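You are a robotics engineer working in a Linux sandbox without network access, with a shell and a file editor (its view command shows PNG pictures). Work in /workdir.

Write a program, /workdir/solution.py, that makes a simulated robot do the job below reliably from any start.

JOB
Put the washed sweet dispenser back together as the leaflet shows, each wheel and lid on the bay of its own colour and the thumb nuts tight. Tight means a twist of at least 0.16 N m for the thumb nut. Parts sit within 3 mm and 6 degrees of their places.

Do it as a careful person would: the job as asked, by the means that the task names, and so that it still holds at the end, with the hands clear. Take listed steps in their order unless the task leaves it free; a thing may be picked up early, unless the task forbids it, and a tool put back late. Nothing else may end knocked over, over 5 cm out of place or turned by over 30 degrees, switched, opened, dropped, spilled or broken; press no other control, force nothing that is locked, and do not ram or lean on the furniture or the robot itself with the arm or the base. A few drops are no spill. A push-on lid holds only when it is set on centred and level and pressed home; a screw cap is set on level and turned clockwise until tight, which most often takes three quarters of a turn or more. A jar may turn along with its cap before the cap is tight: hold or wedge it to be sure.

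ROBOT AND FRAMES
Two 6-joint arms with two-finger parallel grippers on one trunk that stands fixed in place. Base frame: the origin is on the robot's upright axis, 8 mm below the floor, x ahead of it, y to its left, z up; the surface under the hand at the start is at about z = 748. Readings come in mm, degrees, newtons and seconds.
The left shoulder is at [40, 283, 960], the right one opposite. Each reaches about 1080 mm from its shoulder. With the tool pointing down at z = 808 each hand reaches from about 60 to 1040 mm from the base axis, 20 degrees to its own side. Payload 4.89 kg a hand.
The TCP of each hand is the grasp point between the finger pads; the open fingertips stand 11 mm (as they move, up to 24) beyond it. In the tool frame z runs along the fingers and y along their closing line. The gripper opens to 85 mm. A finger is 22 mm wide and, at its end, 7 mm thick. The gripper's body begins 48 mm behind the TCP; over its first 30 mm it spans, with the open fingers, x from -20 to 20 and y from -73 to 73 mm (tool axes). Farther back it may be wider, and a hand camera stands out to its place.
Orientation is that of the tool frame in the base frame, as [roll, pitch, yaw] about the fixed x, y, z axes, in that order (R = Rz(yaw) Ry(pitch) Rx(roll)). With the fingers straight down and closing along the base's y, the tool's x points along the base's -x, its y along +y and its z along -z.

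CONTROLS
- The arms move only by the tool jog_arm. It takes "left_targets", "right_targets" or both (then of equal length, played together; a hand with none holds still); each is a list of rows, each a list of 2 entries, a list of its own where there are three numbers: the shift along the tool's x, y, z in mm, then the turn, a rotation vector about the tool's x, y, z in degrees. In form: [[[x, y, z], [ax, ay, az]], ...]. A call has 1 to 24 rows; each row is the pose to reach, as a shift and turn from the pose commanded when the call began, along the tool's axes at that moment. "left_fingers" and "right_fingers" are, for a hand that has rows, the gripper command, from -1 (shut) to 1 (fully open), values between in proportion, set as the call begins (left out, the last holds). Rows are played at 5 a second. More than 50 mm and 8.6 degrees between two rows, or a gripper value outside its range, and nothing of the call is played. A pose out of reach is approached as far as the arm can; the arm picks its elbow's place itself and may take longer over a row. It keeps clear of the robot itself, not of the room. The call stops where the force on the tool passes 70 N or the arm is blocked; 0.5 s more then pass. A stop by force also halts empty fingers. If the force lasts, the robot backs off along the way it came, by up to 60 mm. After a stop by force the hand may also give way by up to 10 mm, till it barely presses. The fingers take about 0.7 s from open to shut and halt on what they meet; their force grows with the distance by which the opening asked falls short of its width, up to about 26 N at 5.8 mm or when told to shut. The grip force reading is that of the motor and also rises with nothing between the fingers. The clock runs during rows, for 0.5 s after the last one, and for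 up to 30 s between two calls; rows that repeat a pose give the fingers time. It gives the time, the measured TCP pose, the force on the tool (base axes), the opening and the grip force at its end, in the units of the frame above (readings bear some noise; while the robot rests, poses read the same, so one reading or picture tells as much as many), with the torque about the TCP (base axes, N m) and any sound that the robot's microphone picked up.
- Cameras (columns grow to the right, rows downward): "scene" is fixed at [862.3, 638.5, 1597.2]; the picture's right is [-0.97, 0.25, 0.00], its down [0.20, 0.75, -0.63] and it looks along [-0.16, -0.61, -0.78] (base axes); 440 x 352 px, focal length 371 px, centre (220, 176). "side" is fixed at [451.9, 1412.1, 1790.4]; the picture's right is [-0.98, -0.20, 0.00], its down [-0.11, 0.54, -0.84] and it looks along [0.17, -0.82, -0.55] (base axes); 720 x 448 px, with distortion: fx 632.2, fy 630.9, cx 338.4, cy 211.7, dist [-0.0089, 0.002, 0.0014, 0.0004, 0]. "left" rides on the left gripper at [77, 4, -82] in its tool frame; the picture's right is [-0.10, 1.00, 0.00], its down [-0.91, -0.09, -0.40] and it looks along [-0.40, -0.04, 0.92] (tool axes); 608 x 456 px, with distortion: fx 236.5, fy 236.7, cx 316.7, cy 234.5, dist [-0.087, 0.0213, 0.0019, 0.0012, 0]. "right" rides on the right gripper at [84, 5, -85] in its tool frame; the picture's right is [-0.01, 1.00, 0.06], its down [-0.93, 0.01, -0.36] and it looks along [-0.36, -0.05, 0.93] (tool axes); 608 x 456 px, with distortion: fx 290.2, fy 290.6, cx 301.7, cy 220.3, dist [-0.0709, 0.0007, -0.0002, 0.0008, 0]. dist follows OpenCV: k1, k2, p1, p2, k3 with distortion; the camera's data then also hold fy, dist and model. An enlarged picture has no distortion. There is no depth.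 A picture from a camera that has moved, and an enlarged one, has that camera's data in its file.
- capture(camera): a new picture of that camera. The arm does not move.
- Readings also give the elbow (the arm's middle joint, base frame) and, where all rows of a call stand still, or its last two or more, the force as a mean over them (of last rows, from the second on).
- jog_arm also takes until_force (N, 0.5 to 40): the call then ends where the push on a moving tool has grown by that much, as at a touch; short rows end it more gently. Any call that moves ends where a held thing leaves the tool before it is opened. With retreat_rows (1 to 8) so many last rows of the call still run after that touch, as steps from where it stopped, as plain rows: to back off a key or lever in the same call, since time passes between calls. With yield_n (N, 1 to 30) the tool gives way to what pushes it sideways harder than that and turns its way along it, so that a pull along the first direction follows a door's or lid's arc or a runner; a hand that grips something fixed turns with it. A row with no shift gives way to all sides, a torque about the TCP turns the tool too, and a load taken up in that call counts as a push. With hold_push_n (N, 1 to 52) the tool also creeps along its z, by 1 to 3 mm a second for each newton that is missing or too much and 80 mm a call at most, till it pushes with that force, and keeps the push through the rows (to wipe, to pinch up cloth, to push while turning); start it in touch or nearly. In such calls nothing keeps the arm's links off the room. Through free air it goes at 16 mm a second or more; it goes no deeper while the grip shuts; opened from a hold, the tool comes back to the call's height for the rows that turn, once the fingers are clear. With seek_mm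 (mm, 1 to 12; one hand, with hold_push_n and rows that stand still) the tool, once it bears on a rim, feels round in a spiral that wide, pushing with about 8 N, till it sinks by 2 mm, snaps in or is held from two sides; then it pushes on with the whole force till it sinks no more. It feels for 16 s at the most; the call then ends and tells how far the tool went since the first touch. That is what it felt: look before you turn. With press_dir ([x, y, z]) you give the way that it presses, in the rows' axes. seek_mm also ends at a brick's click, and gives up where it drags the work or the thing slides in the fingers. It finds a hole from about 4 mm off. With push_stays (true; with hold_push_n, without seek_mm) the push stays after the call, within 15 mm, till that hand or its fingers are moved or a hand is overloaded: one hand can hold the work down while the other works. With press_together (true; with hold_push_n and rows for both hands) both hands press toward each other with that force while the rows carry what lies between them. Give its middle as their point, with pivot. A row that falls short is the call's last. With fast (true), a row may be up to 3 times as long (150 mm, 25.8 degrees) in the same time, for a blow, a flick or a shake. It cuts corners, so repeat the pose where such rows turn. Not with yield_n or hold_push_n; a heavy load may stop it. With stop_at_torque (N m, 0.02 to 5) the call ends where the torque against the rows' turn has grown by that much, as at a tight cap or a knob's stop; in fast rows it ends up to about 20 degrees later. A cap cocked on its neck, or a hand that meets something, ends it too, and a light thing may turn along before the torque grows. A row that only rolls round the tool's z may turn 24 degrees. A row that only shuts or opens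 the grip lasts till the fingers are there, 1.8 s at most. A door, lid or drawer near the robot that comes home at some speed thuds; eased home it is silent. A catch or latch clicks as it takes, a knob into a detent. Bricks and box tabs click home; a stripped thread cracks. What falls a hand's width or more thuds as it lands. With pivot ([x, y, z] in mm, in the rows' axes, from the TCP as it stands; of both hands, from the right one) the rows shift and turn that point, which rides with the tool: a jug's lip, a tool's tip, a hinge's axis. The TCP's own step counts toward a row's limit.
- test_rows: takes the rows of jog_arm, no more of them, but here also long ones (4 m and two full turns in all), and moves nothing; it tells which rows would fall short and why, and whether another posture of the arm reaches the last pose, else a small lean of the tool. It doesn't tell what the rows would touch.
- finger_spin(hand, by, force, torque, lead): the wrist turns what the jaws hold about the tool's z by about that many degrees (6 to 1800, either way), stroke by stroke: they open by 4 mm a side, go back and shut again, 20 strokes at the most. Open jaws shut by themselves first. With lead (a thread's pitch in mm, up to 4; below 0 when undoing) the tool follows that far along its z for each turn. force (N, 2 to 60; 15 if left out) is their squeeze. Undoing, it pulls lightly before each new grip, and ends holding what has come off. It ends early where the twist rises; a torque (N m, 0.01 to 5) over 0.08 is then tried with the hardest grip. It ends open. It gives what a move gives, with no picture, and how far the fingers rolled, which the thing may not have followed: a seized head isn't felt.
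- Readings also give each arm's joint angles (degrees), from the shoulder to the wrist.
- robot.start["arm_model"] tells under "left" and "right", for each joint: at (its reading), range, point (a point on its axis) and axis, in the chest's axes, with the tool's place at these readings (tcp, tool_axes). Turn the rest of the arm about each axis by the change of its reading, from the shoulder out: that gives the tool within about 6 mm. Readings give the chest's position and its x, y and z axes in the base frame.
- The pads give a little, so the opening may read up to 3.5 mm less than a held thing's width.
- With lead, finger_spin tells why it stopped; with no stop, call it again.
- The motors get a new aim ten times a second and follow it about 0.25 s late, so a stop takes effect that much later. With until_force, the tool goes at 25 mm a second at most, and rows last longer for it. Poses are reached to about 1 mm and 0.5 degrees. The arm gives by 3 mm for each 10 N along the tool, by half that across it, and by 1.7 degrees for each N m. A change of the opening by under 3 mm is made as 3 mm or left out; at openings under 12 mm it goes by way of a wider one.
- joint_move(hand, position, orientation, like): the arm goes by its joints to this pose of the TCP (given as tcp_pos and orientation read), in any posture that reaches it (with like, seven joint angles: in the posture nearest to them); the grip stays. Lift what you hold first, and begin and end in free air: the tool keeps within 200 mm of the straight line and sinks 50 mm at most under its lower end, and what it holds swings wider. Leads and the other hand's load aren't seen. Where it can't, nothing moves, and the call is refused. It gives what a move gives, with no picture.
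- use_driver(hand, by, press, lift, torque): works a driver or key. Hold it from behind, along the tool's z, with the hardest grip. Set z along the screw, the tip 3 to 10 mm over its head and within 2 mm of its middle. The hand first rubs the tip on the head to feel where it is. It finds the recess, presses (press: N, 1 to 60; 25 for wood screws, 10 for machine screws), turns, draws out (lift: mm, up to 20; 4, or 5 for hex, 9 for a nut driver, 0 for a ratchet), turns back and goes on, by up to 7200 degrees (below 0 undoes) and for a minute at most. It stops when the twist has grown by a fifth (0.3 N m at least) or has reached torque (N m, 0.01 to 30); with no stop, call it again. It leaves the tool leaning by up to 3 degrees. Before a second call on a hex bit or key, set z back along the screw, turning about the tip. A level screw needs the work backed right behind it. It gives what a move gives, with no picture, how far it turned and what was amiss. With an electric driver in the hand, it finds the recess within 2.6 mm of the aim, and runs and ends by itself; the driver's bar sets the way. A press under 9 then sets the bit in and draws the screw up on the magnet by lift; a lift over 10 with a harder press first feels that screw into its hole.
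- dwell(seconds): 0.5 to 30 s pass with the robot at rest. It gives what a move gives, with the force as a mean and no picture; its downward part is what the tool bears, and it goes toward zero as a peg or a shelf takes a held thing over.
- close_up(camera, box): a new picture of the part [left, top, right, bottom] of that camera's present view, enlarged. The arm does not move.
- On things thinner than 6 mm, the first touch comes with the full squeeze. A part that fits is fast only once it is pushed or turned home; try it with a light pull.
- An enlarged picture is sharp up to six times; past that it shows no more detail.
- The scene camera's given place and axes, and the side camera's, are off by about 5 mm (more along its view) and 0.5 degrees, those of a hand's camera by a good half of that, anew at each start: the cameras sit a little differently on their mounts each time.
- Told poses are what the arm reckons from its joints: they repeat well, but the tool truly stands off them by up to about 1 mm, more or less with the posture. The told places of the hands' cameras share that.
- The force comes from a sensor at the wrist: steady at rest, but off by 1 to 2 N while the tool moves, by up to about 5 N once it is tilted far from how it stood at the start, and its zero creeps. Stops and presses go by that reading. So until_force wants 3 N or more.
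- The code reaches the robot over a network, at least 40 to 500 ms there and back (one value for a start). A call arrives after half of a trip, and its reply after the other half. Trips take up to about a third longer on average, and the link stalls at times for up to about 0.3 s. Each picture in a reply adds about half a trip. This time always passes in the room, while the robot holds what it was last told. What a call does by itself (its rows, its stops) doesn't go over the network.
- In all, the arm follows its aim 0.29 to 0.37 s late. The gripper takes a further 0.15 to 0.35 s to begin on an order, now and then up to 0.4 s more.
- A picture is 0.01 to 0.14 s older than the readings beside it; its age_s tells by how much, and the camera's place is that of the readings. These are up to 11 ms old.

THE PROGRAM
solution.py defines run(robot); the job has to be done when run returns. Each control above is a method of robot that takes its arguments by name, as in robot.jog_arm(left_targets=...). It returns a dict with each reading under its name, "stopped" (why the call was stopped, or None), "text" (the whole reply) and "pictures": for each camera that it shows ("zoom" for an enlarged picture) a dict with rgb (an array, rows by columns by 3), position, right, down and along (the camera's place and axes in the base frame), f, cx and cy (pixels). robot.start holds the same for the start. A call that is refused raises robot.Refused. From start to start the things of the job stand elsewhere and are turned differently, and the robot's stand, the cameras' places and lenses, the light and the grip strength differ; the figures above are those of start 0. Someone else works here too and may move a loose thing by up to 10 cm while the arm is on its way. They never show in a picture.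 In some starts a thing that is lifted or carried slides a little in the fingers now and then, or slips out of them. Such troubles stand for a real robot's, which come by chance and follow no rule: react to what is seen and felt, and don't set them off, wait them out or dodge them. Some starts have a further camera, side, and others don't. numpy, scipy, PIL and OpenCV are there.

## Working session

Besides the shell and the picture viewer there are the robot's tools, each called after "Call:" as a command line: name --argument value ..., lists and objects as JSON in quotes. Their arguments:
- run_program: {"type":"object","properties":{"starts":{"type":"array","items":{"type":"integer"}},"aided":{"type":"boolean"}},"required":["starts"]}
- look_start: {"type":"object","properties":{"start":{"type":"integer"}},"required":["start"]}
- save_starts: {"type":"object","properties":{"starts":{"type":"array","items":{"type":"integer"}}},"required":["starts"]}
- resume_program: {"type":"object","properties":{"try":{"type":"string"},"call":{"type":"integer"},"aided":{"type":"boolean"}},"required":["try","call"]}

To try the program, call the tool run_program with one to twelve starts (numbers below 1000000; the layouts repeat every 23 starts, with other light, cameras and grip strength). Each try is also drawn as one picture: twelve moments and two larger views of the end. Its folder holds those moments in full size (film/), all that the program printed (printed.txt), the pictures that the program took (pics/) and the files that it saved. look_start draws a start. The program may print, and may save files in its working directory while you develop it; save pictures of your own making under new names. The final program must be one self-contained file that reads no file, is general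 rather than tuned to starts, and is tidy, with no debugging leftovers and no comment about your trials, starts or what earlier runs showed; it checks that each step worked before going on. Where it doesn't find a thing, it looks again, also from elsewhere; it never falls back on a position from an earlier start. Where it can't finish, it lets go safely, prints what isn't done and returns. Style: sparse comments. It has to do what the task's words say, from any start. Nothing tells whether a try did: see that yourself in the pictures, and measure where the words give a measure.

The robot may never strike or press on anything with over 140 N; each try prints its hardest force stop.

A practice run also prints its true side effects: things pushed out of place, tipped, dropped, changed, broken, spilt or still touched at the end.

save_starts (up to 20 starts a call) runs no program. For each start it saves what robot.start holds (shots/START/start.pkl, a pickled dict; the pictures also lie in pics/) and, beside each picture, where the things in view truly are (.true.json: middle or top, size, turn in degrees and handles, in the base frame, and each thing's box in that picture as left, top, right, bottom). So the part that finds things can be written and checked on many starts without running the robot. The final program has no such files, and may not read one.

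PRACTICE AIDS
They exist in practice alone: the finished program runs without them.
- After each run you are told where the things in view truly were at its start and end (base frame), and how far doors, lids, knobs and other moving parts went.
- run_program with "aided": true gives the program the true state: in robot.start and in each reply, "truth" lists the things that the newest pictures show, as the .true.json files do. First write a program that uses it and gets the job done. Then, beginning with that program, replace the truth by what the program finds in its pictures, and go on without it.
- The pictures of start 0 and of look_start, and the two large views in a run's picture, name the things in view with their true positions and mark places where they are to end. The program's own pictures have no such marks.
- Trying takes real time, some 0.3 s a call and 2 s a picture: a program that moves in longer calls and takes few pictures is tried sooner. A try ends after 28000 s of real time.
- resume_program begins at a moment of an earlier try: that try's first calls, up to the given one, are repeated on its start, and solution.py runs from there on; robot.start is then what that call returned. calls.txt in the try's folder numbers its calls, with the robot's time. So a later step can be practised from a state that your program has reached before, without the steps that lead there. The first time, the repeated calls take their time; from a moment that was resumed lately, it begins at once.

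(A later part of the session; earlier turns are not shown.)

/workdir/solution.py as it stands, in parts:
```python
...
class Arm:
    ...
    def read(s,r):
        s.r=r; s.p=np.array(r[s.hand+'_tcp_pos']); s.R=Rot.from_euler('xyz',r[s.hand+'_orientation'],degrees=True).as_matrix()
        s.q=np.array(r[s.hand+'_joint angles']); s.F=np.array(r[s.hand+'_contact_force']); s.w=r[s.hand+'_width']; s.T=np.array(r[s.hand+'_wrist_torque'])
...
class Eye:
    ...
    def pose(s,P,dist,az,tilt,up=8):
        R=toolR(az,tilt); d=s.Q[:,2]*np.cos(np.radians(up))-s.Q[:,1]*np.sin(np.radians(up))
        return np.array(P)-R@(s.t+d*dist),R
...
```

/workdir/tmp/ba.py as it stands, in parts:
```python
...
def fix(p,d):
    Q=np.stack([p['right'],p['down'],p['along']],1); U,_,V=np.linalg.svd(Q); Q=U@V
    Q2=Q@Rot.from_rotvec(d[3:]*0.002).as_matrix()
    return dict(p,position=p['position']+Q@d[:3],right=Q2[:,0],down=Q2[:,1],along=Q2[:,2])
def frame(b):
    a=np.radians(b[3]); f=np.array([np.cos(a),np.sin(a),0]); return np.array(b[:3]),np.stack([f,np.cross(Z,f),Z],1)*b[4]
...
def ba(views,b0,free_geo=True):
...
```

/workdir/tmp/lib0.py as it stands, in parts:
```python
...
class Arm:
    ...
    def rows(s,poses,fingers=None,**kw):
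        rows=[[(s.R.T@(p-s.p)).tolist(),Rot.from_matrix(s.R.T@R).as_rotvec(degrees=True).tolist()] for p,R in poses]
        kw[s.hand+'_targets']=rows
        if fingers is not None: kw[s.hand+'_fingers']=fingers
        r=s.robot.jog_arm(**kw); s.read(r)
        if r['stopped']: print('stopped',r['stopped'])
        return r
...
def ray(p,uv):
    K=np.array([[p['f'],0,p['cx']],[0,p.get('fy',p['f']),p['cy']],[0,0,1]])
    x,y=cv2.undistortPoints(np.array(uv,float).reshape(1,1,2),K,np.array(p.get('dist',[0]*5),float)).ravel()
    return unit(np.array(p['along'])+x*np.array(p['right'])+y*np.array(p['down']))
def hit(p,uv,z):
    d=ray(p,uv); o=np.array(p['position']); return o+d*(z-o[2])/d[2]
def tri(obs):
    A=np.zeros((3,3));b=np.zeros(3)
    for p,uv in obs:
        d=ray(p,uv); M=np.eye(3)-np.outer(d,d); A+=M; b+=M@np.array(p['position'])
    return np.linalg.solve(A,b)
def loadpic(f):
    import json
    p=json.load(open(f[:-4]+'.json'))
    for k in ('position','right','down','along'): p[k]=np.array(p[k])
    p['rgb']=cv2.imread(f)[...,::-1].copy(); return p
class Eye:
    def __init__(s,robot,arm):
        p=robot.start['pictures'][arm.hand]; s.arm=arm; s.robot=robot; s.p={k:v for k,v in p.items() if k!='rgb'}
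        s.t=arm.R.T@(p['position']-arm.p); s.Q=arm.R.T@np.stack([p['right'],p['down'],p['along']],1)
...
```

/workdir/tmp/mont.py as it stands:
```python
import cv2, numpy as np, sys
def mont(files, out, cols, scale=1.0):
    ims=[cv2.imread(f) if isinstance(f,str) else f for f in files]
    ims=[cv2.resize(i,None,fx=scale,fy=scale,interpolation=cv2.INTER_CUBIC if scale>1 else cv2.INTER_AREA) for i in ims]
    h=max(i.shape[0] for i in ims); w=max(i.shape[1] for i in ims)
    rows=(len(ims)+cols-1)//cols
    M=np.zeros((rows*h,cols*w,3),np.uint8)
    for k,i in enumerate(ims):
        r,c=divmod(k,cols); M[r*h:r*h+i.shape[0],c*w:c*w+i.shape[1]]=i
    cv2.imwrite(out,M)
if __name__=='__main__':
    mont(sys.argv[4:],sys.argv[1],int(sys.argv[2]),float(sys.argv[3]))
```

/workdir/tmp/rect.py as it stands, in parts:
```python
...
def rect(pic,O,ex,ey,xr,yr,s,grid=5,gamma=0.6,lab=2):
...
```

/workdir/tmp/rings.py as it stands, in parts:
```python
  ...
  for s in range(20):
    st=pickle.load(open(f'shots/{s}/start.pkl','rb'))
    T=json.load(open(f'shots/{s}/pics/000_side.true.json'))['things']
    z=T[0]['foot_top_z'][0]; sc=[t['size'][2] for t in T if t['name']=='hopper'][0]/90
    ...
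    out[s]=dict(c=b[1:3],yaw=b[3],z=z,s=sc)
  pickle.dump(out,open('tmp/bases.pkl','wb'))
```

```bash
cd /workdir; cat > tmp/t.py <<'E'
import sys; sys.path.insert(0,'tmp')
from ba import *
from rect import rect
from mont import mont
np.set_printoptions(suppress=True,linewidth=200,precision=2)
log=pickle.load(open('runs/007_start2/log.pkl','rb'))
V=[(h,z) for h,p,R,z in log]
x,c,hs=ba(V[:7]+[V[10]],[605.9,-58,744,-80,1.0])
C=[fix(z,x[8:14]) for h,z in V[:15]]
O,M=frame(x[:5]); B=lambda P: np.linalg.solve(M,P-O)
k=1/0.6
def T(*o): return B(tri([(C[i],uv) for i,uv in o]))
print('rod tip',T((11,(1017-608,748-454)),(12,(1699-1216,788-454))))
print('thread start',T((11,(1029-608,560-454)),(12,(1705-1216,616-454))))
print('rail L outer top front',T((7,(557,46)),(8,(1194-608,196)),(9,(1763-1216,355))))
print('rail L outer top back',T((7,(552,123)),(8,(1176-608,254)),(9,(1700-1216,380))))
print('rail L inner top front',T((7,(537,45)),(8,(1175-608,195)),(9,(1755-1216,346))))
print('rail R outer top front',T((7,(155,20)),(8,(742-608,165)),(9,(1561-1216,124))))
print('rail R outer top back',T((7,(153,98)),(8,(748-608,224)),(9,(1490-1216,160))))
print('rail R inner top front',T((7,(175,21)),(8,(761-608,166)),(9,(1570-1216,133))))
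print('lip R top front inner',T((7,(240,25)),(8,(838-608,171)),(9,(1607-1216,178))))
print('lip R top back inner',T((7,(239,39)),(8,(836-608,184)),(9,(1594-1216,186))))
print('lip R top front outer',T((7,(196,23)),(8,(790-608,169)),(9,(1582-1216,152))))
print('notch R',T((8,(792-608,136)),(9,(1583-1216,127))))
print('lip L top front inner',T((7,(475,40)),(8,(1099-608,190)),(9,(1726-1216,314))))
for nm,uv in [('lip R chamfer low',(238,85)),('side R chamfer low back',(199,101))]:
    d=ray(C[7],uv); o=C[7]['position']; P=B(o+d*(O[2]+73-o[2])/d[2]); print(nm,P)
ims=[rect(C[4],O+M@[41.5,0,0],-M[:,1],M[:,2],(-150,150),(-5,100),4),rect(C[0],O+M@[0,0,91],-M[:,1],M[:,0],(-150,150),(25,130),4),rect(C[0],O+M@[0,0,5],-M[:,1],M[:,0],(-150,150),(-55,50),4)]
mont(ims,'tmp/a.png',1)
pickle.dump((x,C),open('tmp/ba2.pkl','wb'))
E
python3 tmp/t.py
```

```text
987 0.253 [605.93 -58.24 745.52 -79.95   0.99  26.94   5.    11.37   1.69   0.59   7.81  -1.     1.22   0.76]
rod tip [ 77.54   0.79 226.41]
thread start [ 77.58   0.6  214.44]
rail L outer top front [30.99 22.07 76.83]
rail L outer top back [39.49 21.99 77.18]
rail L inner top front [31.   20.06 76.84]
rail R outer top front [ 30.86 -21.53  76.77]
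rail R outer top back [ 39.51 -21.54  76.99]
rail R inner top front [ 30.91 -19.63  76.55]
lip R top front inner [ 30.96 -12.39  76.64]
lip R top back inner [ 32.51 -12.49  76.99]
lip R top front outer [ 31.05 -17.06  76.75]
notch R [ 31.   -17.04  72.87]
lip L top front inner [30.94 13.   76.94]
lip R chamfer low [ 37.04 -12.36  73.53]
side R chamfer low back [ 39.02 -16.55  73.53]
```

View /workdir/tmp/a.png

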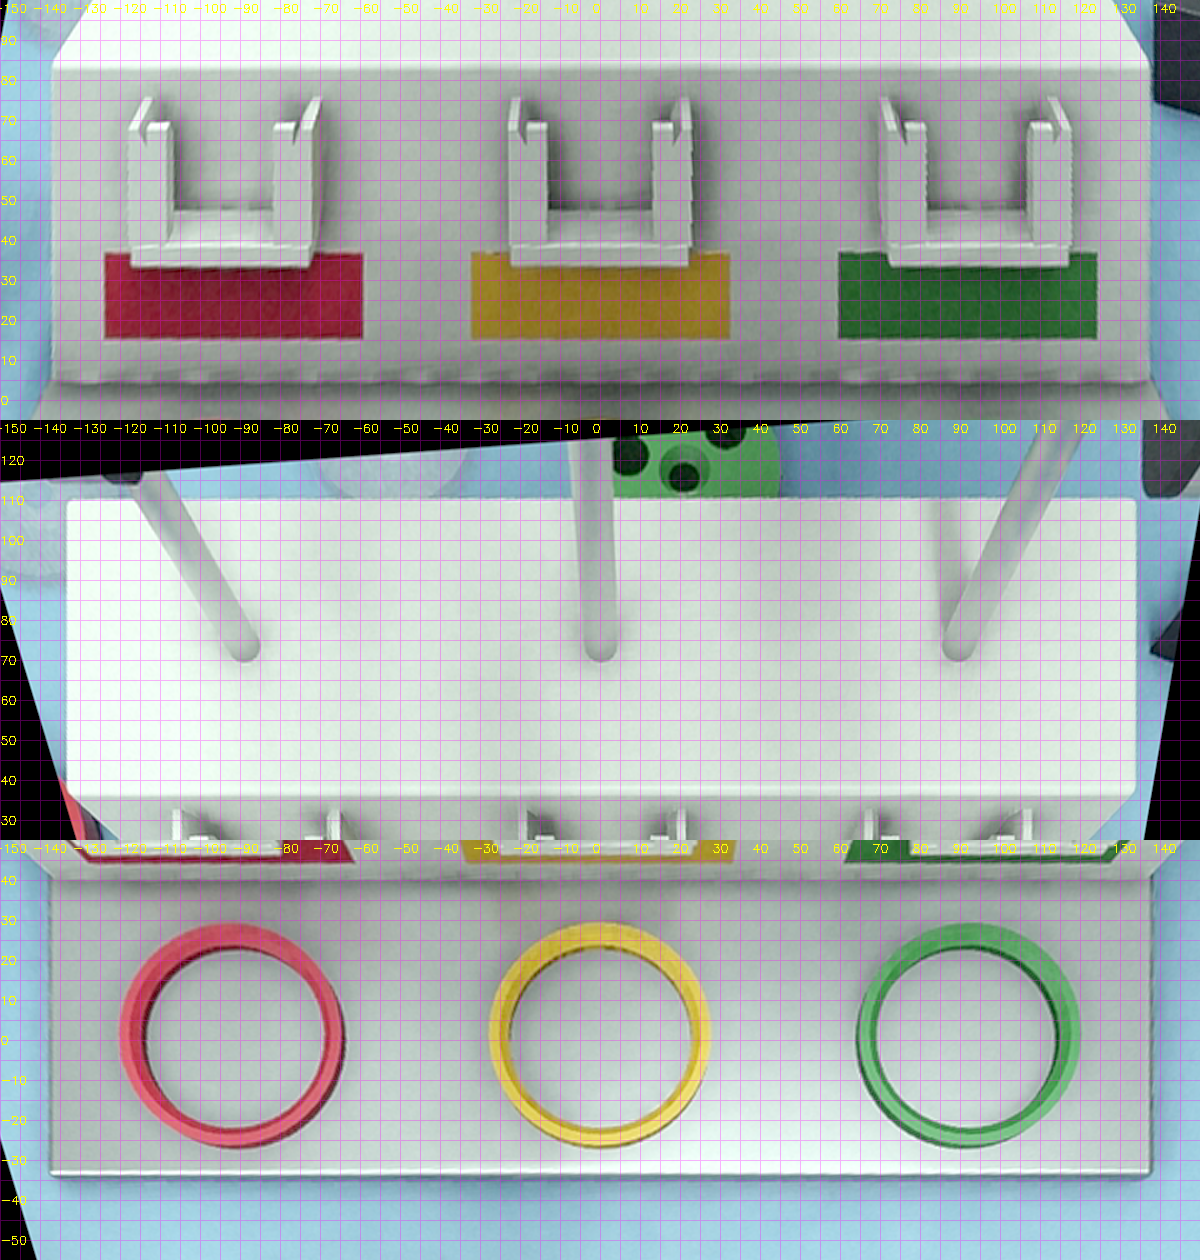

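```bash
cd /workdir
cat > tmp/t.py <<'E'
import sys; sys.path.insert(0,'tmp')
from lib0 import *
from rect import rect
from mont import mont
import json
Bs=pickle.load(open('tmp/bases.pkl','rb'))
ims=[]
for s,c in [(0,'side'),(1,'side'),(2,'side'),(4,'side'),(6,'side'),(9,'side'),(11,'scene'),(13,'side'),(14,'side'),(16,'side'),(18,'side'),(19,'side')]:
    b=Bs[s]; st=pickle.load(open(f'shots/{s}/start.pkl','rb')); a=np.radians(b['yaw']); f=np.array([np.cos(a),np.sin(a),0]); l=np.cross(Z,f)
    im=rect(st['pictures'][c],[*b['c'],b['z']],-l,f,(-600,600),(-300,600),0.48,100,1,1); cv2.putText(im,str(s),(30,40),0,0.9,(0,0,255),2); ims.append(im)
mont(ims,'tmp/a.png',3)
for s in range(20):
    b=Bs[s];a=np.radians(b['yaw']); f=np.array([np.cos(a),np.sin(a)]); l=np.array([-f[1],f[0]])
    P=np.array([t['centre'][:2] for t in json.load(open(f'shots/{s}/pics/000_side.true.json'))['things']])-b['c']
    print(s,'f',(P@f).min().round(),(P@f).max().round(),'l',(P@l).min().round(),(P@l).max().round(),'robot',(-np.array(b['c'])@f).round(),(-np.array(b['c'])@l).round())
E
python3 tmp/t.py
```

```text
0 f -127.0 215.0 l -264.0 312.0 robot -748.0 -114.0
1 f -152.0 194.0 l -269.0 319.0 robot -188.0 -684.0
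2 f -139.0 193.0 l -267.0 356.0 robot -163.0 -584.0
3 f -152.0 244.0 l -298.0 285.0 robot -749.0 -132.0
4 f -158.0 242.0 l -322.0 344.0 robot -688.0 -355.0
5 f -128.0 321.0 l -275.0 286.0 robot -322.0 -615.0
6 f -133.0 247.0 l -299.0 334.0 robot -751.0 -11.0
7 f -150.0 215.0 l -341.0 342.0 robot -718.0 210.0
8 f -195.0 218.0 l -317.0 303.0 robot -736.0 -211.0
9 f -148.0 203.0 l -329.0 360.0 robot -765.0 -50.0
10 f -139.0 303.0 l -315.0 307.0 robot -102.0 -643.0
11 f -234.0 385.0 l -293.0 307.0 robot -654.0 -381.0
12 f -151.0 230.0 l -289.0 313.0 robot -226.0 -580.0
13 f -130.0 296.0 l -288.0 334.0 robot -206.0 -687.0
14 f -130.0 198.0 l -340.0 278.0 robot -745.0 -95.0
15 f -181.0 211.0 l -275.0 364.0 robot -99.0 -650.0
16 f -146.0 237.0 l -268.0 291.0 robot -156.0 -676.0
17 f -162.0 279.0 l -329.0 319.0 robot -317.0 -505.0
18 f -142.0 233.0 l -303.0 278.0 robot -758.0 26.0
19 f -147.0 204.0 l -302.0 328.0 robot -68.0 -673.0
```

View /workdir/tmp/a.png

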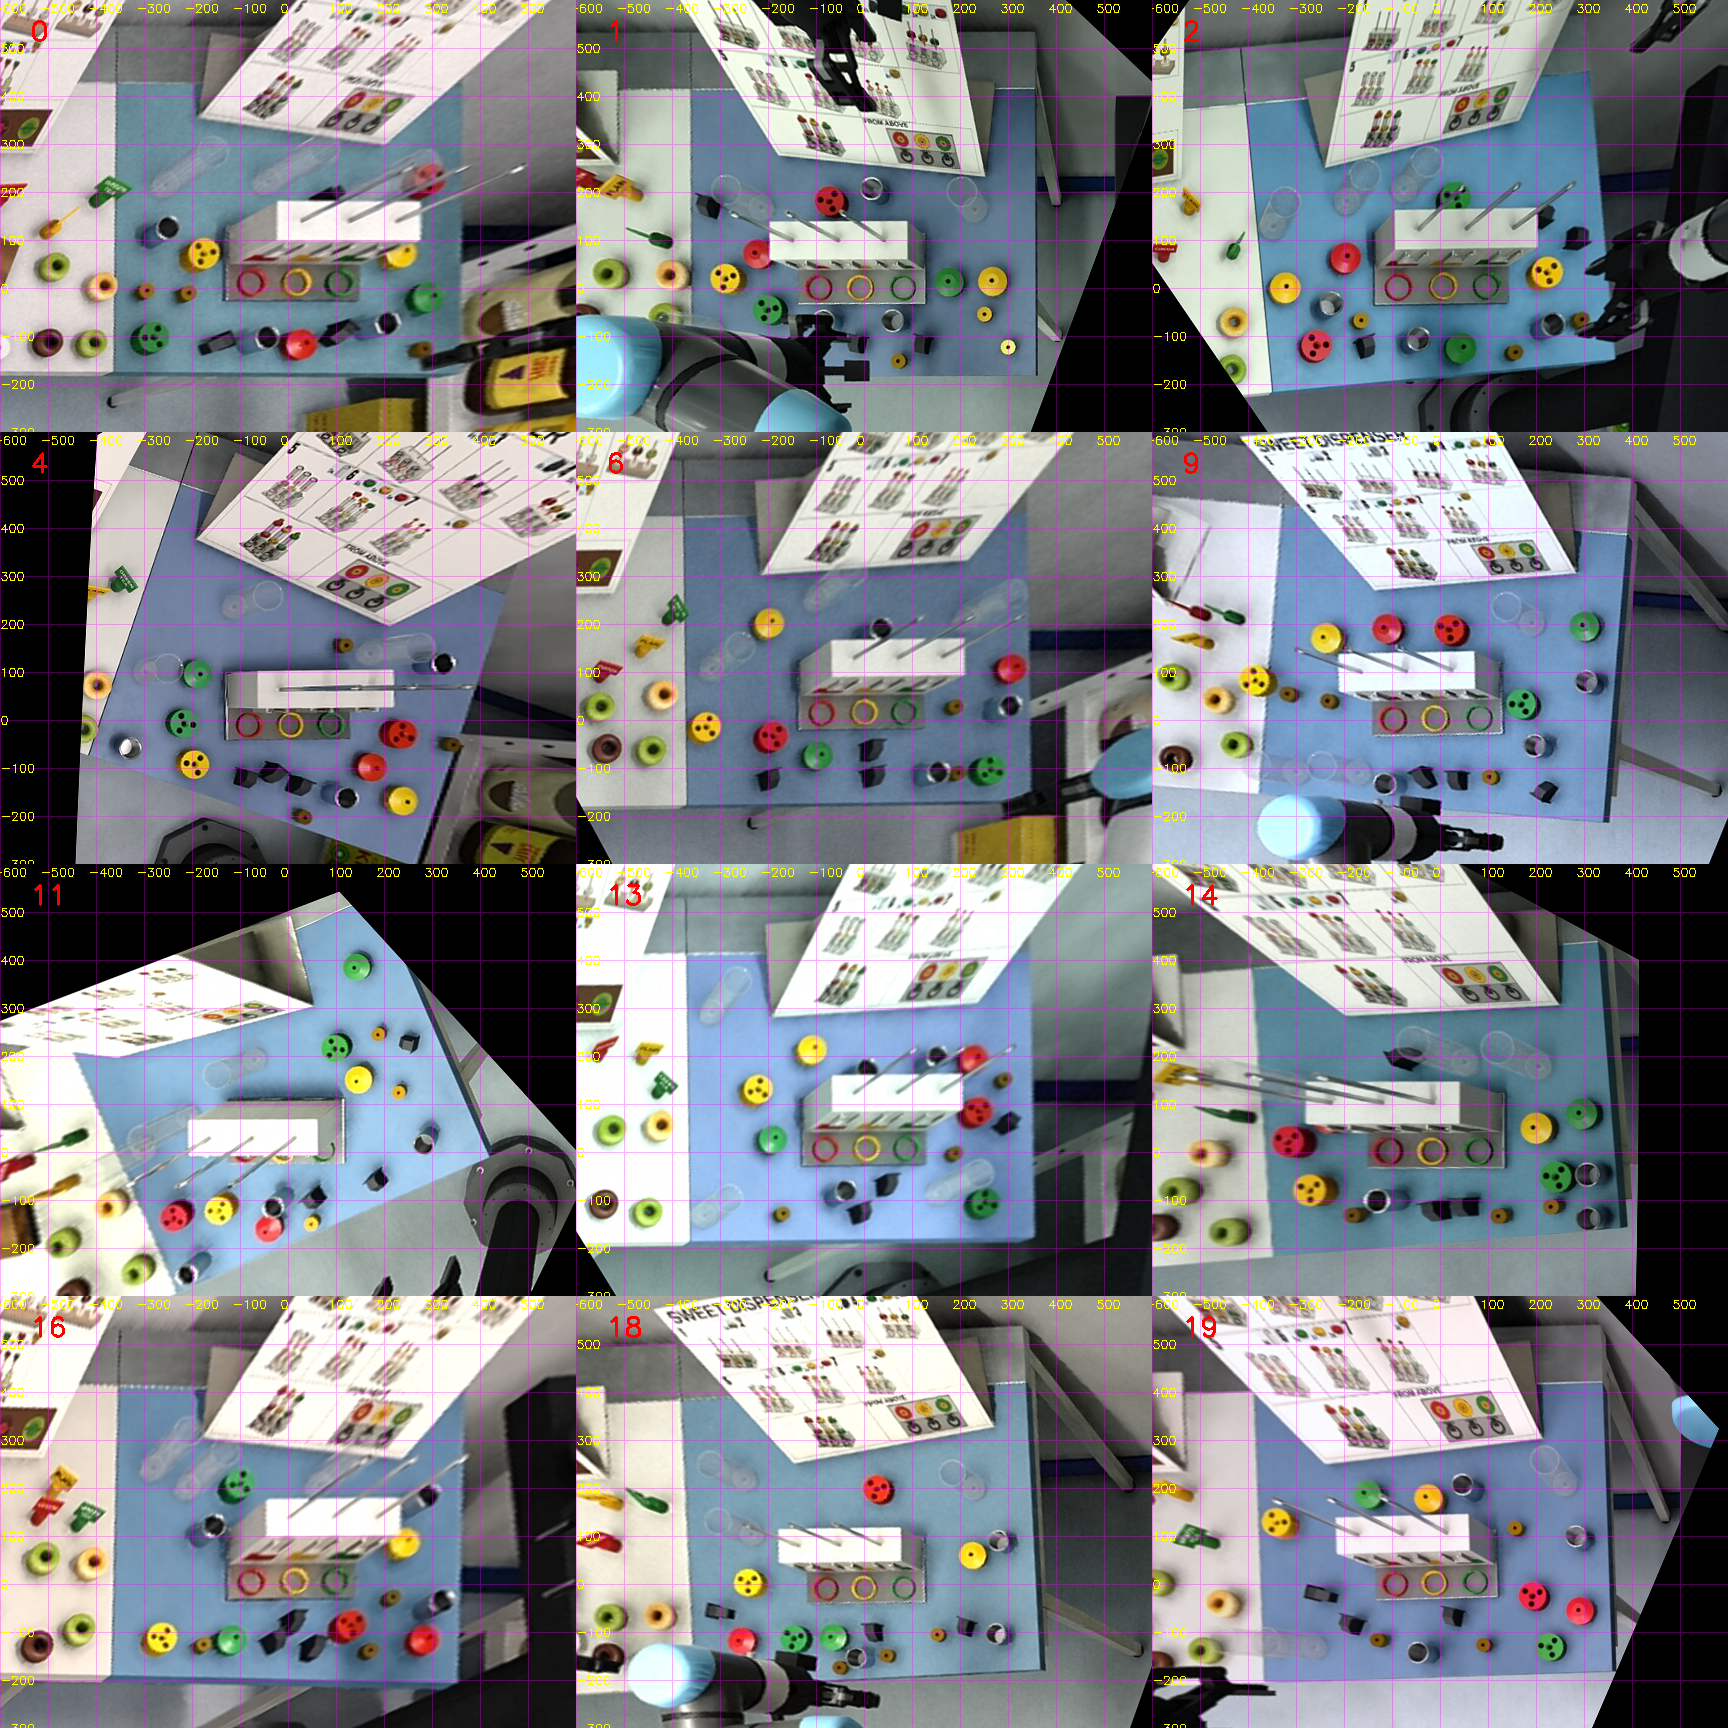

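```bash
cd /workdir; cat > tmp/t.py <<'E'
import sys; sys.path.insert(0,'tmp')
from lib0 import *
np.set_printoptions(suppress=True,precision=0)
s=loadpic('shots/0/pics/000_scene.png'); d=loadpic('shots/0/pics/000_side.png'); r=loadpic('shots/0/pics/000_right.png')
c=np.array([756,-18,748.]); a=np.radians(-10.3); f=np.array([np.cos(a),np.sin(a),0]); l=np.cross(Z,f)
B=lambda P:np.array([(P-c)@f,(P-c)@l,P[2]])
print('mango label',B(tri([(s,(239,57)),(d,(487,182))])))
print('rice bag',B(tri([(s,(167,68)),(d,(404,172))])))
print('kiwi',B(tri([(r,(112,25)),(d,(477,238))])))
print('post foot',B(hit(r,(115,178),8)))
print('wall skirting',B(hit(r,(200,255),8)),B(hit(r,(20,228),8)))
print('mat',B(hit(r,(258,59),748)),B(hit(r,(225,385),748)),B(hit(r,(222,422),748)),B(hit(d,(347,338),748)),B(hit(d,(136,277),748)))
print('neigh leaflet',B(hit(d,(138,335),748)))
z1=loadpic('runs/002_start0/pics/001_zoom.png')
a,b=hit(z1,(310,427),748), hit(z1,(545,243),748); t=tri([(s,(31,75)),(z1,(426,18))]); print(B(a),B(b),B(t),np.linalg.norm(a-b),np.linalg.norm(t-b))
E
python3 tmp/t.py; python3 tmp/mont.py tmp/a.png 3 0.85 shots/{1,10,19,16,7,3}/pics/000_side.png
```

```text
mango label [ -259. -1168.   366.]
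rice bag [  159. -1268.   263.]
kiwi [-279. -948.  195.]
post foot [  280. -1087.     8.]
wall skirting [ 578. -690.    8.] [  630. -1640.     8.]
mat [-181. -359.  748.] [ 423. -360.  748.] [ 550. -360.  748.] [-175.  361.  748.] [416. 360. 748.]
neigh leaflet [279. 534. 748.]
[352. 193. 748.] [ 300. -202.  748.] [ 420. -193. 1003.] 398.26258242241977 282.19998071743265
```

View /workdir/tmp/a.png

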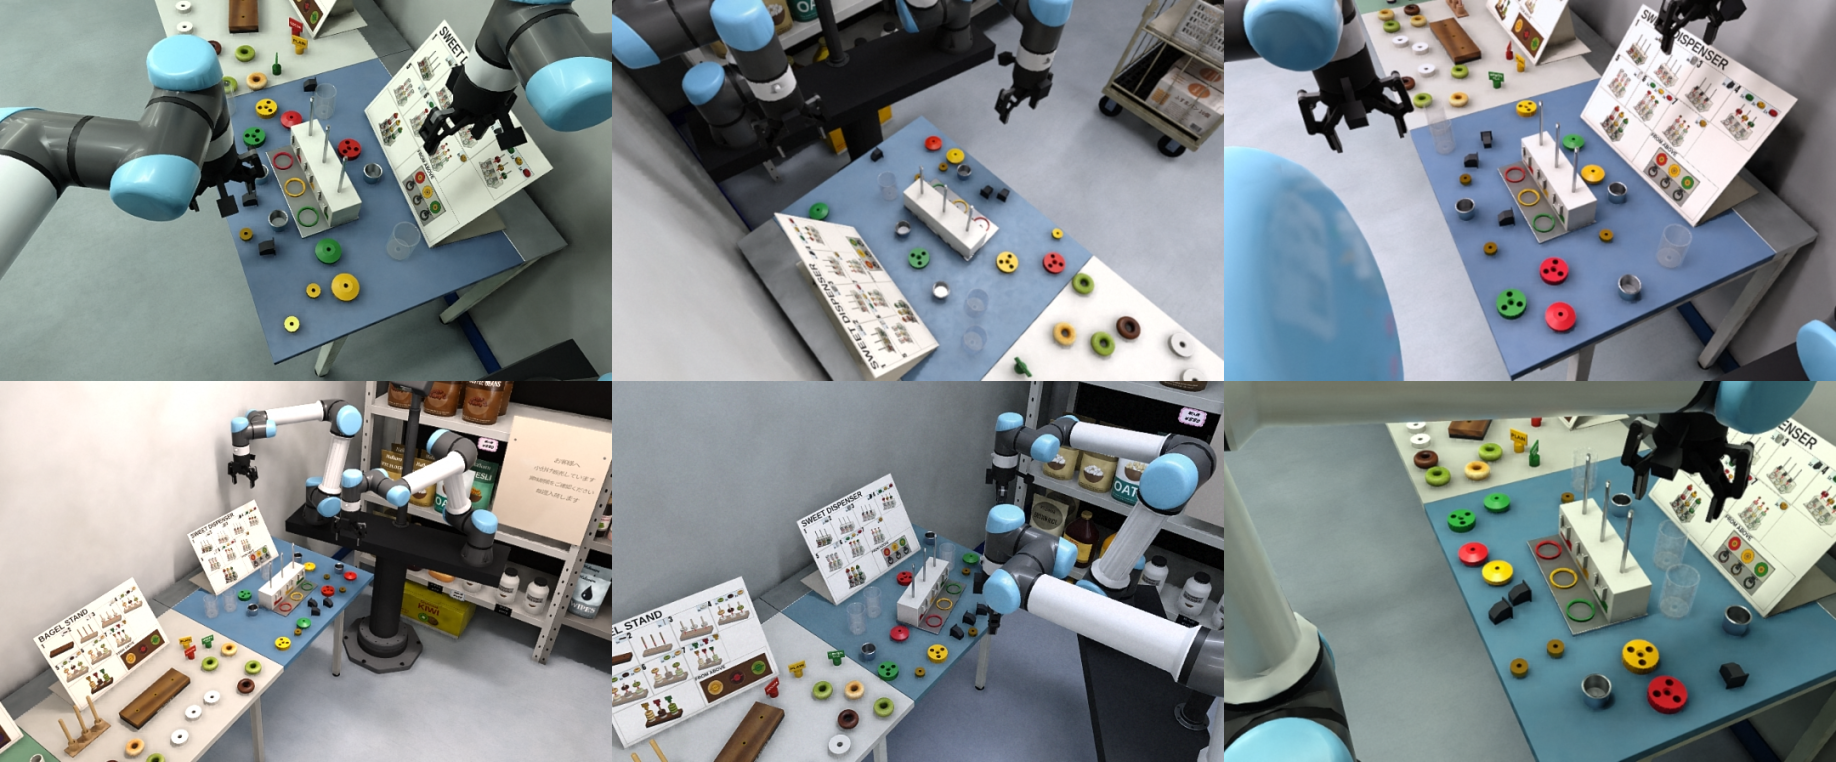

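```bash
cd /workdir
mkdir -p src; cat > src/a_geometry.py <<'E'
"""Reassembles the sweet dispenser: cups, spouts, wheels, hoppers, lids, thumb nuts.

Lengths are in mm and angles in degrees. A tool pose is (x, y, z, heading, tilt): heading is
the direction of the camera's side, and tilt leans the fingers that way about their closing line.
"""
import heapq
from dataclasses import dataclass, replace

import cv2
import numpy as np
from scipy.ndimage import map_coordinates
from scipy.optimize import least_squares, minimize
from scipy.spatial.transform import Rotation

UP = np.array([0.0, 0.0, 1.0])
COLOURS = ("red", "yellow", "green")
STEPS = ("cup", "spout", "wheel", "hopper", "lid", "nut")

# The dispenser at scale 1. Its frame starts under the middle ring: x to the back, y to the left.
PITCH = 91.0
PLATE_TOP, RING_TOP, RING_RADIUS = 5.0, 11.4, 26.9
BLOCK_FRONT, BLOCK_BACK, BLOCK_TOP, BLOCK_END = 39.5, 115.5, 85.0, 137.0
RAIL_FRONT, RAIL_TOP, RAIL_SIDE = 31.0, 77.0, 22.0
ROD_X, ROD_RADIUS, ROD_TOP = 77.5, 4.0, 226.5

MAT_HALF = np.array([300.0, 360.0])
LEAFLET_HALF_WIDTH, LEAFLET_SLANT, LEAFLET_LEAN = 200.0, 283.0, 25.0
USUAL_TABLE_Z = 745.0


@dataclass(frozen=True)
class Kind:
    radius: float
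    height: float
    width: float  # between the pads
    pad_low: float  # the pads' lowest point, above the part's foot
    seat: tuple  # x and z of its foot on the dispenser
    mouth: float  # z at which its foot meets the ring, rail or rod


KINDS = {
    "cup": Kind(23.7, 36.0, 47.4, 19.0, (0.0, PLATE_TOP), RING_TOP),
    "spout": Kind(27.0, 34.0, 22.6, 7.0, (15.0, 46.5), RAIL_TOP),
    "wheel": Kind(31.0, 19.0, 61.0, 2.5, (ROD_X, BLOCK_TOP), ROD_TOP),
    "hopper": Kind(30.4, 90.0, 60.8, 62.0, (ROD_X, 104.0), ROD_TOP),
    "lid": Kind(31.0, 24.4, 62.0, 2.5, (ROD_X, 186.6), ROD_TOP),
    "nut": Kind(16.0, 17.0, 30.4, 2.5, (ROD_X, 211.0), ROD_TOP),
}


class Trouble(Exception):
    """A step did not go as planned."""


def wrap(angle, period=360.0):
    return (angle + period / 2) % period - period / 2


def unit(v):
    return v / np.maximum(np.linalg.norm(v, axis=-1, keepdims=True), 1e-9)


def level(heading):
    a = np.radians(heading)
    return np.stack([np.cos(a), np.sin(a), np.zeros_like(a)], -1)


def heading_of(v):
    return np.degrees(np.arctan2(v[..., 1], v[..., 0]))


def turned(yaw):
    ahead = level(np.asarray(yaw, float))
    return np.stack([ahead, np.cross(UP, ahead), np.broadcast_to(UP, ahead.shape)], -1)


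def grid(*axes):
    return np.stack(np.meshgrid(*axes, indexing="ij"), -1).reshape(-1, len(axes)).astype(float)


def tool_axes(pose):
    side, tilt = level(pose[..., 3]), np.radians(pose[..., 4:5])
    x = side * np.cos(tilt) + UP * np.sin(tilt)
    z = side * np.sin(tilt) - UP * np.cos(tilt)
    return np.stack([x, np.cross(z, x), z], -1)


def raised(pose, by):
    return pose + np.array([0, 0, by, 0, 0])


@dataclass
class Frame:
    origin: np.ndarray
    yaw: float
    scale: float = 1.0

    def at(self, local):
        return self.origin + self.scale * np.asarray(local, float) @ turned(self.yaw).T

    def local(self, point):
        return (point - self.origin) @ turned(self.yaw) / self.scale


@dataclass(eq=False)
class Part:
    kind: str
    foot: np.ndarray
    yaw: float = 0.0
    colour: str = None
    score: float = 0.0
    bay: int = None


def bay_y(bay):
    return PITCH * (1 - bay)


E
cat > src/b_views.py <<'E'
# ---------------------------------------------------------------- pictures

class View:
    """A picture with its camera. slip is the camera's shift and turn against its told place."""

    def __init__(self, picture, slip=np.zeros(6), hidden=None):
        self.picture, self.hidden = picture, hidden
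        self.rgb = picture.get("rgb")
        told = np.stack([picture[k] for k in ("right", "down", "along")], 1).astype(float)
        self.origin = np.asarray(picture["position"], float) + told @ slip[:3]
        self.axes = told @ Rotation.from_rotvec(slip[3:], degrees=True).as_matrix()

    def project(self, points):
        p = self.picture
        local = (points - self.origin) @ self.axes
        depth = np.maximum(local[..., 2], 0.4 * np.linalg.norm(local, axis=-1) + 1e-6)
        x, y = local[..., 0] / depth, local[..., 1] / depth
        if p.get("dist") is not None:
            k1, k2, p1, p2, k3 = p["dist"]
            r2 = x * x + y * y
            gain = 1 + r2 * (k1 + r2 * (k2 + r2 * k3))
            x, y = (x * gain + 2 * p1 * x * y + p2 * (r2 + 2 * x * x),
                    y * gain + 2 * p2 * x * y + p1 * (r2 + 2 * y * y))
        return np.stack([p["f"] * x + p["cx"], p.get("fy", p["f"]) * y + p["cy"]], -1)

    def shows(self, uv, margin=1):
        rows, cols = self.rgb.shape[:2]
        u, v = uv[..., 0], uv[..., 1]
        seen = (u >= margin) & (v >= margin) & (u < cols - 1 - margin) & (v < rows - 1 - margin)
        if self.hidden is not None:
            seen &= self.hidden[v.astype(int).clip(0, rows - 1), u.astype(int).clip(0, cols - 1)] == 0
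        return seen

    def sample(self, points):
        """Colours at a 2-D array of points, and where they are in view."""
        uv = self.project(points).astype(np.float32)
        rgb = cv2.remap(self.rgb, uv[..., 0], uv[..., 1], cv2.INTER_LINEAR, borderMode=cv2.BORDER_REPLICATE)
        return rgb.astype(np.float32), self.shows(uv)

    def pixel_size(self, point):
        return np.linalg.norm(point - self.origin) / self.picture["f"]


def floor_points(frame, xs, ys, z=0.0):
    return frame.at(grid(xs, ys, [z])).reshape(len(xs), len(ys), 3)


def colourness(rgb):
    """How red, yellow and green each pixel is, from 0 to 1."""
    r, g, b = np.moveaxis(rgb, -1, 0)
    total = r + g + b + 50
    maps = (r - np.maximum(1.4 * g, b), np.minimum(r, 1.25 * g) - b - 2 * np.maximum(g - r, 0),
            1.5 * (g - np.maximum(r, b)))
    return [np.clip(5 * m / total, 0, 1) for m in maps]


def band(reach, step, inner, outer):
    axis = np.arange(-round(reach / step), round(reach / step) + 1) * step
    r = np.hypot(*np.meshgrid(axis, axis))
    mask = ((r >= inner) & (r < outer)).astype(np.float32)
    return mask / mask.sum()


def peaks(score, reach, floor):
    crest = cv2.dilate(score, np.ones((2 * reach + 1, 2 * reach + 1), np.uint8))
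    found = np.argwhere((score >= crest) & (score > floor))
    return sorted(map(tuple, found), key=lambda ij: -score[ij])


# ---------------------------------------------------------------- the room

def find_rings(view, table_z):
    """The best row of three coloured rings: its score, the dispenser's frame, the bays' colours."""
    xs, ys = np.arange(250, 1150, 2.0), np.arange(-850, 850, 2.0)
    rgb, seen = view.sample(floor_points(Frame(table_z * UP, 0.0), xs, ys, RING_TOP))
    kernel = band(40, 2, 19, 27) - 1.5 * band(40, 2, 0, 14) - band(40, 2, 31, 36)
    maps = [np.pad(np.sqrt(cv2.dilate(cv2.filter2D(m * seen, -1, kernel), None).clip(0)), 60)
            for m in colourness(rgb)]
    yaw, pitch = grid(np.arange(0, 360, 1.0), np.arange(76, 100, 1.5)).T
    di, dj = np.round(level(yaw + 90)[:, :2].T * pitch / 2).astype(int)
    best = (0.0, None, None)
    for middle in range(3):
        left, right = (middle + 2) % 3, (middle + 1) % 3
        for i, j in peaks(maps[middle], 4, 0.2)[:40]:
            score = maps[middle][i, j] * maps[left][i + di, j + dj] * maps[right][i - di, j - dj]
            k = np.argmax(score - 1e-4 * abs(pitch - 87))
            if score[k] <= best[0]:
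                continue
            frame = Frame(np.array([xs[i - 60], ys[j - 60], table_z]), yaw[k], pitch[k] / PITCH)
            best = (score[k], frame, [COLOURS[c] for c in (left, middle, right)])
    return best


def face_front(views, base, colours):
    """Turns the frame round if the white block stands on the other side of the rings."""
    lead = 0.0
    for view in views:
        sides = [view.sample(floor_points(base, side * np.arange(55, 105, 5.0), np.arange(-120, 121, 5.0), BLOCK_TOP))
                 for side in (1, -1)]
        if all(seen.mean() > 0.8 for _, seen in sides):
            back, front = (np.percentile(rgb[seen].min(-1), 30) for rgb, seen in sides)
            lead += (back - front) / (back + front + 1)
    if lead < 0:
        return replace(base, yaw=base.yaw + 180), colours[::-1]
    return base, colours


def best_placing(score, xs, ys, stencil, yaws, window):
    """Slides and turns stencil(x, y) over a map; gives the best x, y and yaw."""
    step = xs[1] - xs[0]
    axis = np.arange(-round(480 / step), round(480 / step) + 1) * step
    offsets = grid(axis, axis, [0]).reshape(len(axis), len(axis), 3)
    allowed = window(*np.meshgrid(xs, ys, indexing="ij"))
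    best = (-np.inf,)
    for yaw in yaws:
        local = offsets @ turned(yaw)
        kernel = stencil(local[..., 0], local[..., 1]).astype(np.float32)
        fit = cv2.filter2D(score, -1, kernel / abs(kernel).sum(), borderType=cv2.BORDER_CONSTANT)
        i, j = np.unravel_index(np.argmax(np.where(allowed, fit, -np.inf)), fit.shape)
        best = max(best, (fit[i, j], xs[i], ys[j], yaw))
    return best[1:]


def find_mat(views, base):
    frame = replace(base, scale=1.0)
    xs, ys = np.arange(-450, 700, 6.0), np.arange(-620, 620, 6.0)
    points = floor_points(frame, xs, ys)
    near = np.linalg.norm(points - frame.at([60, 0, 0]), axis=-1) < 260
    votes, count = np.zeros(near.shape, np.float32), np.zeros(near.shape, np.float32)
    for view in views:
        rgb, seen = view.sample(points)
        blue = (rgb[..., 2] - rgb[..., 0]) / (rgb.sum(-1) + 60)
        if (seen & near).sum() > 400:
            full = np.percentile(blue[seen & near], 70)
            votes += seen * (np.clip(blue / max(full, 0.04), 0.4, 0.8) - 0.6) * 5
            count += seen

    def border(x, y):
        out = np.maximum(abs(x) - MAT_HALF[0], abs(y) - MAT_HALF[1])
        return -np.sign(out) * (abs(out) < 40)

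    x, y, yaw = best_placing(votes / np.maximum(count, 1), xs, ys, border, np.arange(-40, 40.1, 1.0),
                             lambda x, y: np.hypot(x - 110, y) < 170)
    return Frame(frame.at([x, y, 0]), base.yaw + yaw)


def find_leaflet(views, mat):
    """The middle of the leaflet's foot, where the mat ends and white paper begins."""
    xs, ys = np.arange(-20, 380, 3.0), np.arange(-380, 380, 3.0)
    points = floor_points(mat, xs, ys)
    votes, count = np.zeros(points.shape[:2], np.float32), np.zeros(points.shape[:2], np.float32)
    for view in views:
        rgb, seen = view.sample(points)
        if mat.local(view.origin)[0] < 330 and seen.mean() > 0.1:
            red = rgb[..., 0]
            votes += seen * np.clip(red / max(np.percentile(red[seen], 97), 110), 0.45, 0.8)
            count += seen

    def foot(x, y):
        along, paper = abs(y) < LEAFLET_HALF_WIDTH, (x > 0) & (x < 15)
        return along * (1.0 * paper - ((x < 0) & (x > -15))) - 2.0 * (paper & ~along & (abs(y) < LEAFLET_HALF_WIDTH + 25))

    score = np.where(count > 0, votes / np.maximum(count, 1) - 0.55, 0).astype(np.float32)
    x, y, yaw = best_placing(score, xs, ys, foot, np.arange(-24, 24.1, 1.0), lambda x, y: (x > 70) & (x < 300) & (abs(y) < 160))
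    return Frame(mat.at([x, y, 0]), mat.yaw + yaw)


E
cat > tmp/t_room.py <<'E'
import sys,pickle,json,time,glob; sys.path.insert(0,'tmp')
exec(''.join(open(f).read() for f in ['src/a_geometry.py','src/b_views.py']))
from mont import mont
ims=[]; out={}
for s in sorted(int(d.split('/')[1]) for d in glob.glob('shots/*')):
    st=pickle.load(open(f'shots/{s}/start.pkl','rb')); t0=time.time()
    V=[View(p) for c,p in st['pictures'].items() if c!='side']
    res=[find_rings(v,745.) for v in V]
    sc,base,col=max(res,key=lambda r:r[0])
    base,col=face_front(V,base,col)
    mat=find_mat(V,base); lf=find_leaflet(V,mat)
    print(s,np.round([r[0] for r in res],2),base.origin,round(wrap(base.yaw)),col,'base in mat',mat.local(base.origin).round()[:2],round(base.yaw-mat.yaw),'leaf',mat.local(lf.origin).round()[:2],round(lf.yaw-mat.yaw),round(time.time()-t0,1))
    out[s]=[(f.origin,f.yaw,f.scale) for f in (base,mat,lf)]
    v=View(st['pictures']['side']); im=v.rgb[...,::-1].copy()
    def poly(P,c): cv2.polylines(im,[v.project(P).round().astype('i4')],True,c,2)
    poly(mat.at([[-300,-360,0],[300,-360,0],[300,360,0],[-300,360,0]]),(0,0,255))
    poly(lf.at([[0,-200,0],[0,200,0],[120,200,256],[120,-200,256]]),(255,0,255))
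    ims.append(im)
pickle.dump(out,open('tmp/rooms.pkl','wb'))
mont(ims[:20],'tmp/a.png',5,0.5)
E
python3 tmp/t_room.py
```

```text
0 [0.34 0.56 0.22] [758. -16. 745.] -12 ['red', 'yellow', 'green'] base in mat [-114.    2.] 0 leaf [205.  -2.] -6 0.7
1 [0.01 0.02 0.38] [ 684. -186.  745.] -90 ['red', 'yellow', 'green'] base in mat [-120.   38.] 0 leaf [136. -11.] -5 0.6
2 [0.4  0.02 0.43] [604. -60. 745.] -80 ['red', 'yellow', 'green'] base in mat [-121.   -8.] -4 leaf [178.   7.] 9 0.6
3 [0.32 0.74 0.33] [ 646. -396.  745.] -41 ['red', 'yellow', 'green'] base in mat [-102.    5.] -5 leaf [190. -29.] 0 0.7
4 [0.53 0.59 0.42] [776.  -8. 745.] -29 ['red', 'yellow', 'green'] base in mat [-97. -11.] 18 leaf [181.  55.] -6 0.7
5 [0.51 0.07 0.41] [686.  -8. 745.] -63 ['red', 'yellow', 'green'] base in mat [-121.  -10.] -3 leaf [166. -23.] -9 0.6
6 [0.47 0.44 0.6 ] [ 722. -180.  745.] 165 ['green', 'yellow', 'red'] base in mat [12. -4.] 0 leaf [187. 157.] 0 0.7
7 [0.36 0.38 0.32] [ 604. -436.  745.] -17 ['red', 'yellow', 'green'] base in mat [-109.  -33.] 15 leaf [163. -44.] 0 0.7
8 [0.39 0.47 0.4 ] [756. -86. 745.] -22 ['red', 'yellow', 'green'] base in mat [-116.   -4.] -9 leaf [184.  13.] 3 0.7
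9 [0.47 0.01 0.41] [766. 132. 745.] 6 ['red', 'yellow', 'green'] base in mat [-109.    5.] 5 leaf [187. -65.] 9 0.7
10 [0.44 0.06 0.49] [650.  36. 745.] -77 ['red', 'yellow', 'green'] base in mat [-120.   -4.] 3 leaf [166.  31.] -5 0.7
11 [0.07 0.39 0.28] [736. 150. 745.] -18 ['red', 'yellow', 'green'] base in mat [-124.   16.] -23 leaf [160.  61.] -5 0.7
12 [0.27 0.14 0.7 ] [600. 168. 745.] -55 ['red', 'yellow', 'green'] base in mat [-120.   -4.] 0 leaf [145.  46.] -2 0.7
13 [0.61 0.02 0.45] [714. -82. 745.] -79 ['red', 'yellow', 'green'] base in mat [-120.    2.] 0 leaf [178. -59.] 3 0.7
14 [0.31 0.13 0.33] [758.  28. 745.] 175 ['green', 'yellow', 'red'] base in mat [-6. -3.] -5 leaf [190.  82.] 0 0.7
15 [0.25 0.12 0.5 ] [640. 144. 745.] -68 ['red', 'yellow', 'green'] base in mat [-109.    5.] -11 leaf [175.  37.] 2 0.7
16 [0.45 0.01 0.47] [ 658. -228.  745.] -95 ['red', 'yellow', 'green'] base in mat [-102.   -2.] 2 leaf [190.  61.] -5 0.7
17 [0.38 0.07 0.59] [594.  72. 745.] -52 ['red', 'yellow', 'green'] base in mat [-107.  -12.] 4 leaf [178. -29.] 0 0.7
18 [0.48 0.36 0.12] [754.  84. 745.] -172 ['green', 'yellow', 'red'] base in mat [12. -4.] 0 leaf [196. 145.] 3 0.7
19 [0.15 0.03 0.44] [664. -50. 745.] -87 ['red', 'yellow', 'green'] base in mat [-90. -10.] 0 leaf [172. -35.] 5 0.7
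23 [0.17 0.01 0.01] [756. -26. 745.] 168 ['green', 'yellow', 'red'] base in mat [24.  8.] 0 leaf [142. 127.] 2 0.7
24 [0.28 0.02 0.46] [ 684. -190.  745.] -91 ['red', 'yellow', 'green'] base in mat [-120.   -4.] 0 leaf [136. -56.] -4 0.7
27 [0.12 0.58 0.28] [778.  -6. 745.] 151 ['green', 'yellow', 'red'] base in mat [-8.  6.] 18 leaf [124. -86.] -9 0.6
28 [0.4  0.11 0.69] [694.  -6. 745.] -62 ['red', 'yellow', 'green'] base in mat [-120.  -16.] 0 leaf [166. -71.] -6 0.7
34 [0.26 0.33 0.36] [738. 172. 745.] -18 ['red', 'yellow', 'green'] base in mat [-119.   29.] -24 leaf [172.  91.] -7 0.7
46 [0.38 0.16 0.01] [760. -14. 745.] -10 ['red', 'yellow', 'green'] base in mat [-120.    2.] 0 leaf [199.  -5.] -8 0.7
50 [0.61 0.43 0.4 ] [778. -26. 745.] -28 ['red', 'yellow', 'green'] base in mat [-92. -10.] 19 leaf [175.  73.] -6 0.7
57 [0.31 0.54 0.5 ] [738. 158. 745.] -18 ['red', 'yellow', 'green'] base in mat [-107.    9.] -23 leaf [175.  73.] -11 0.6
```

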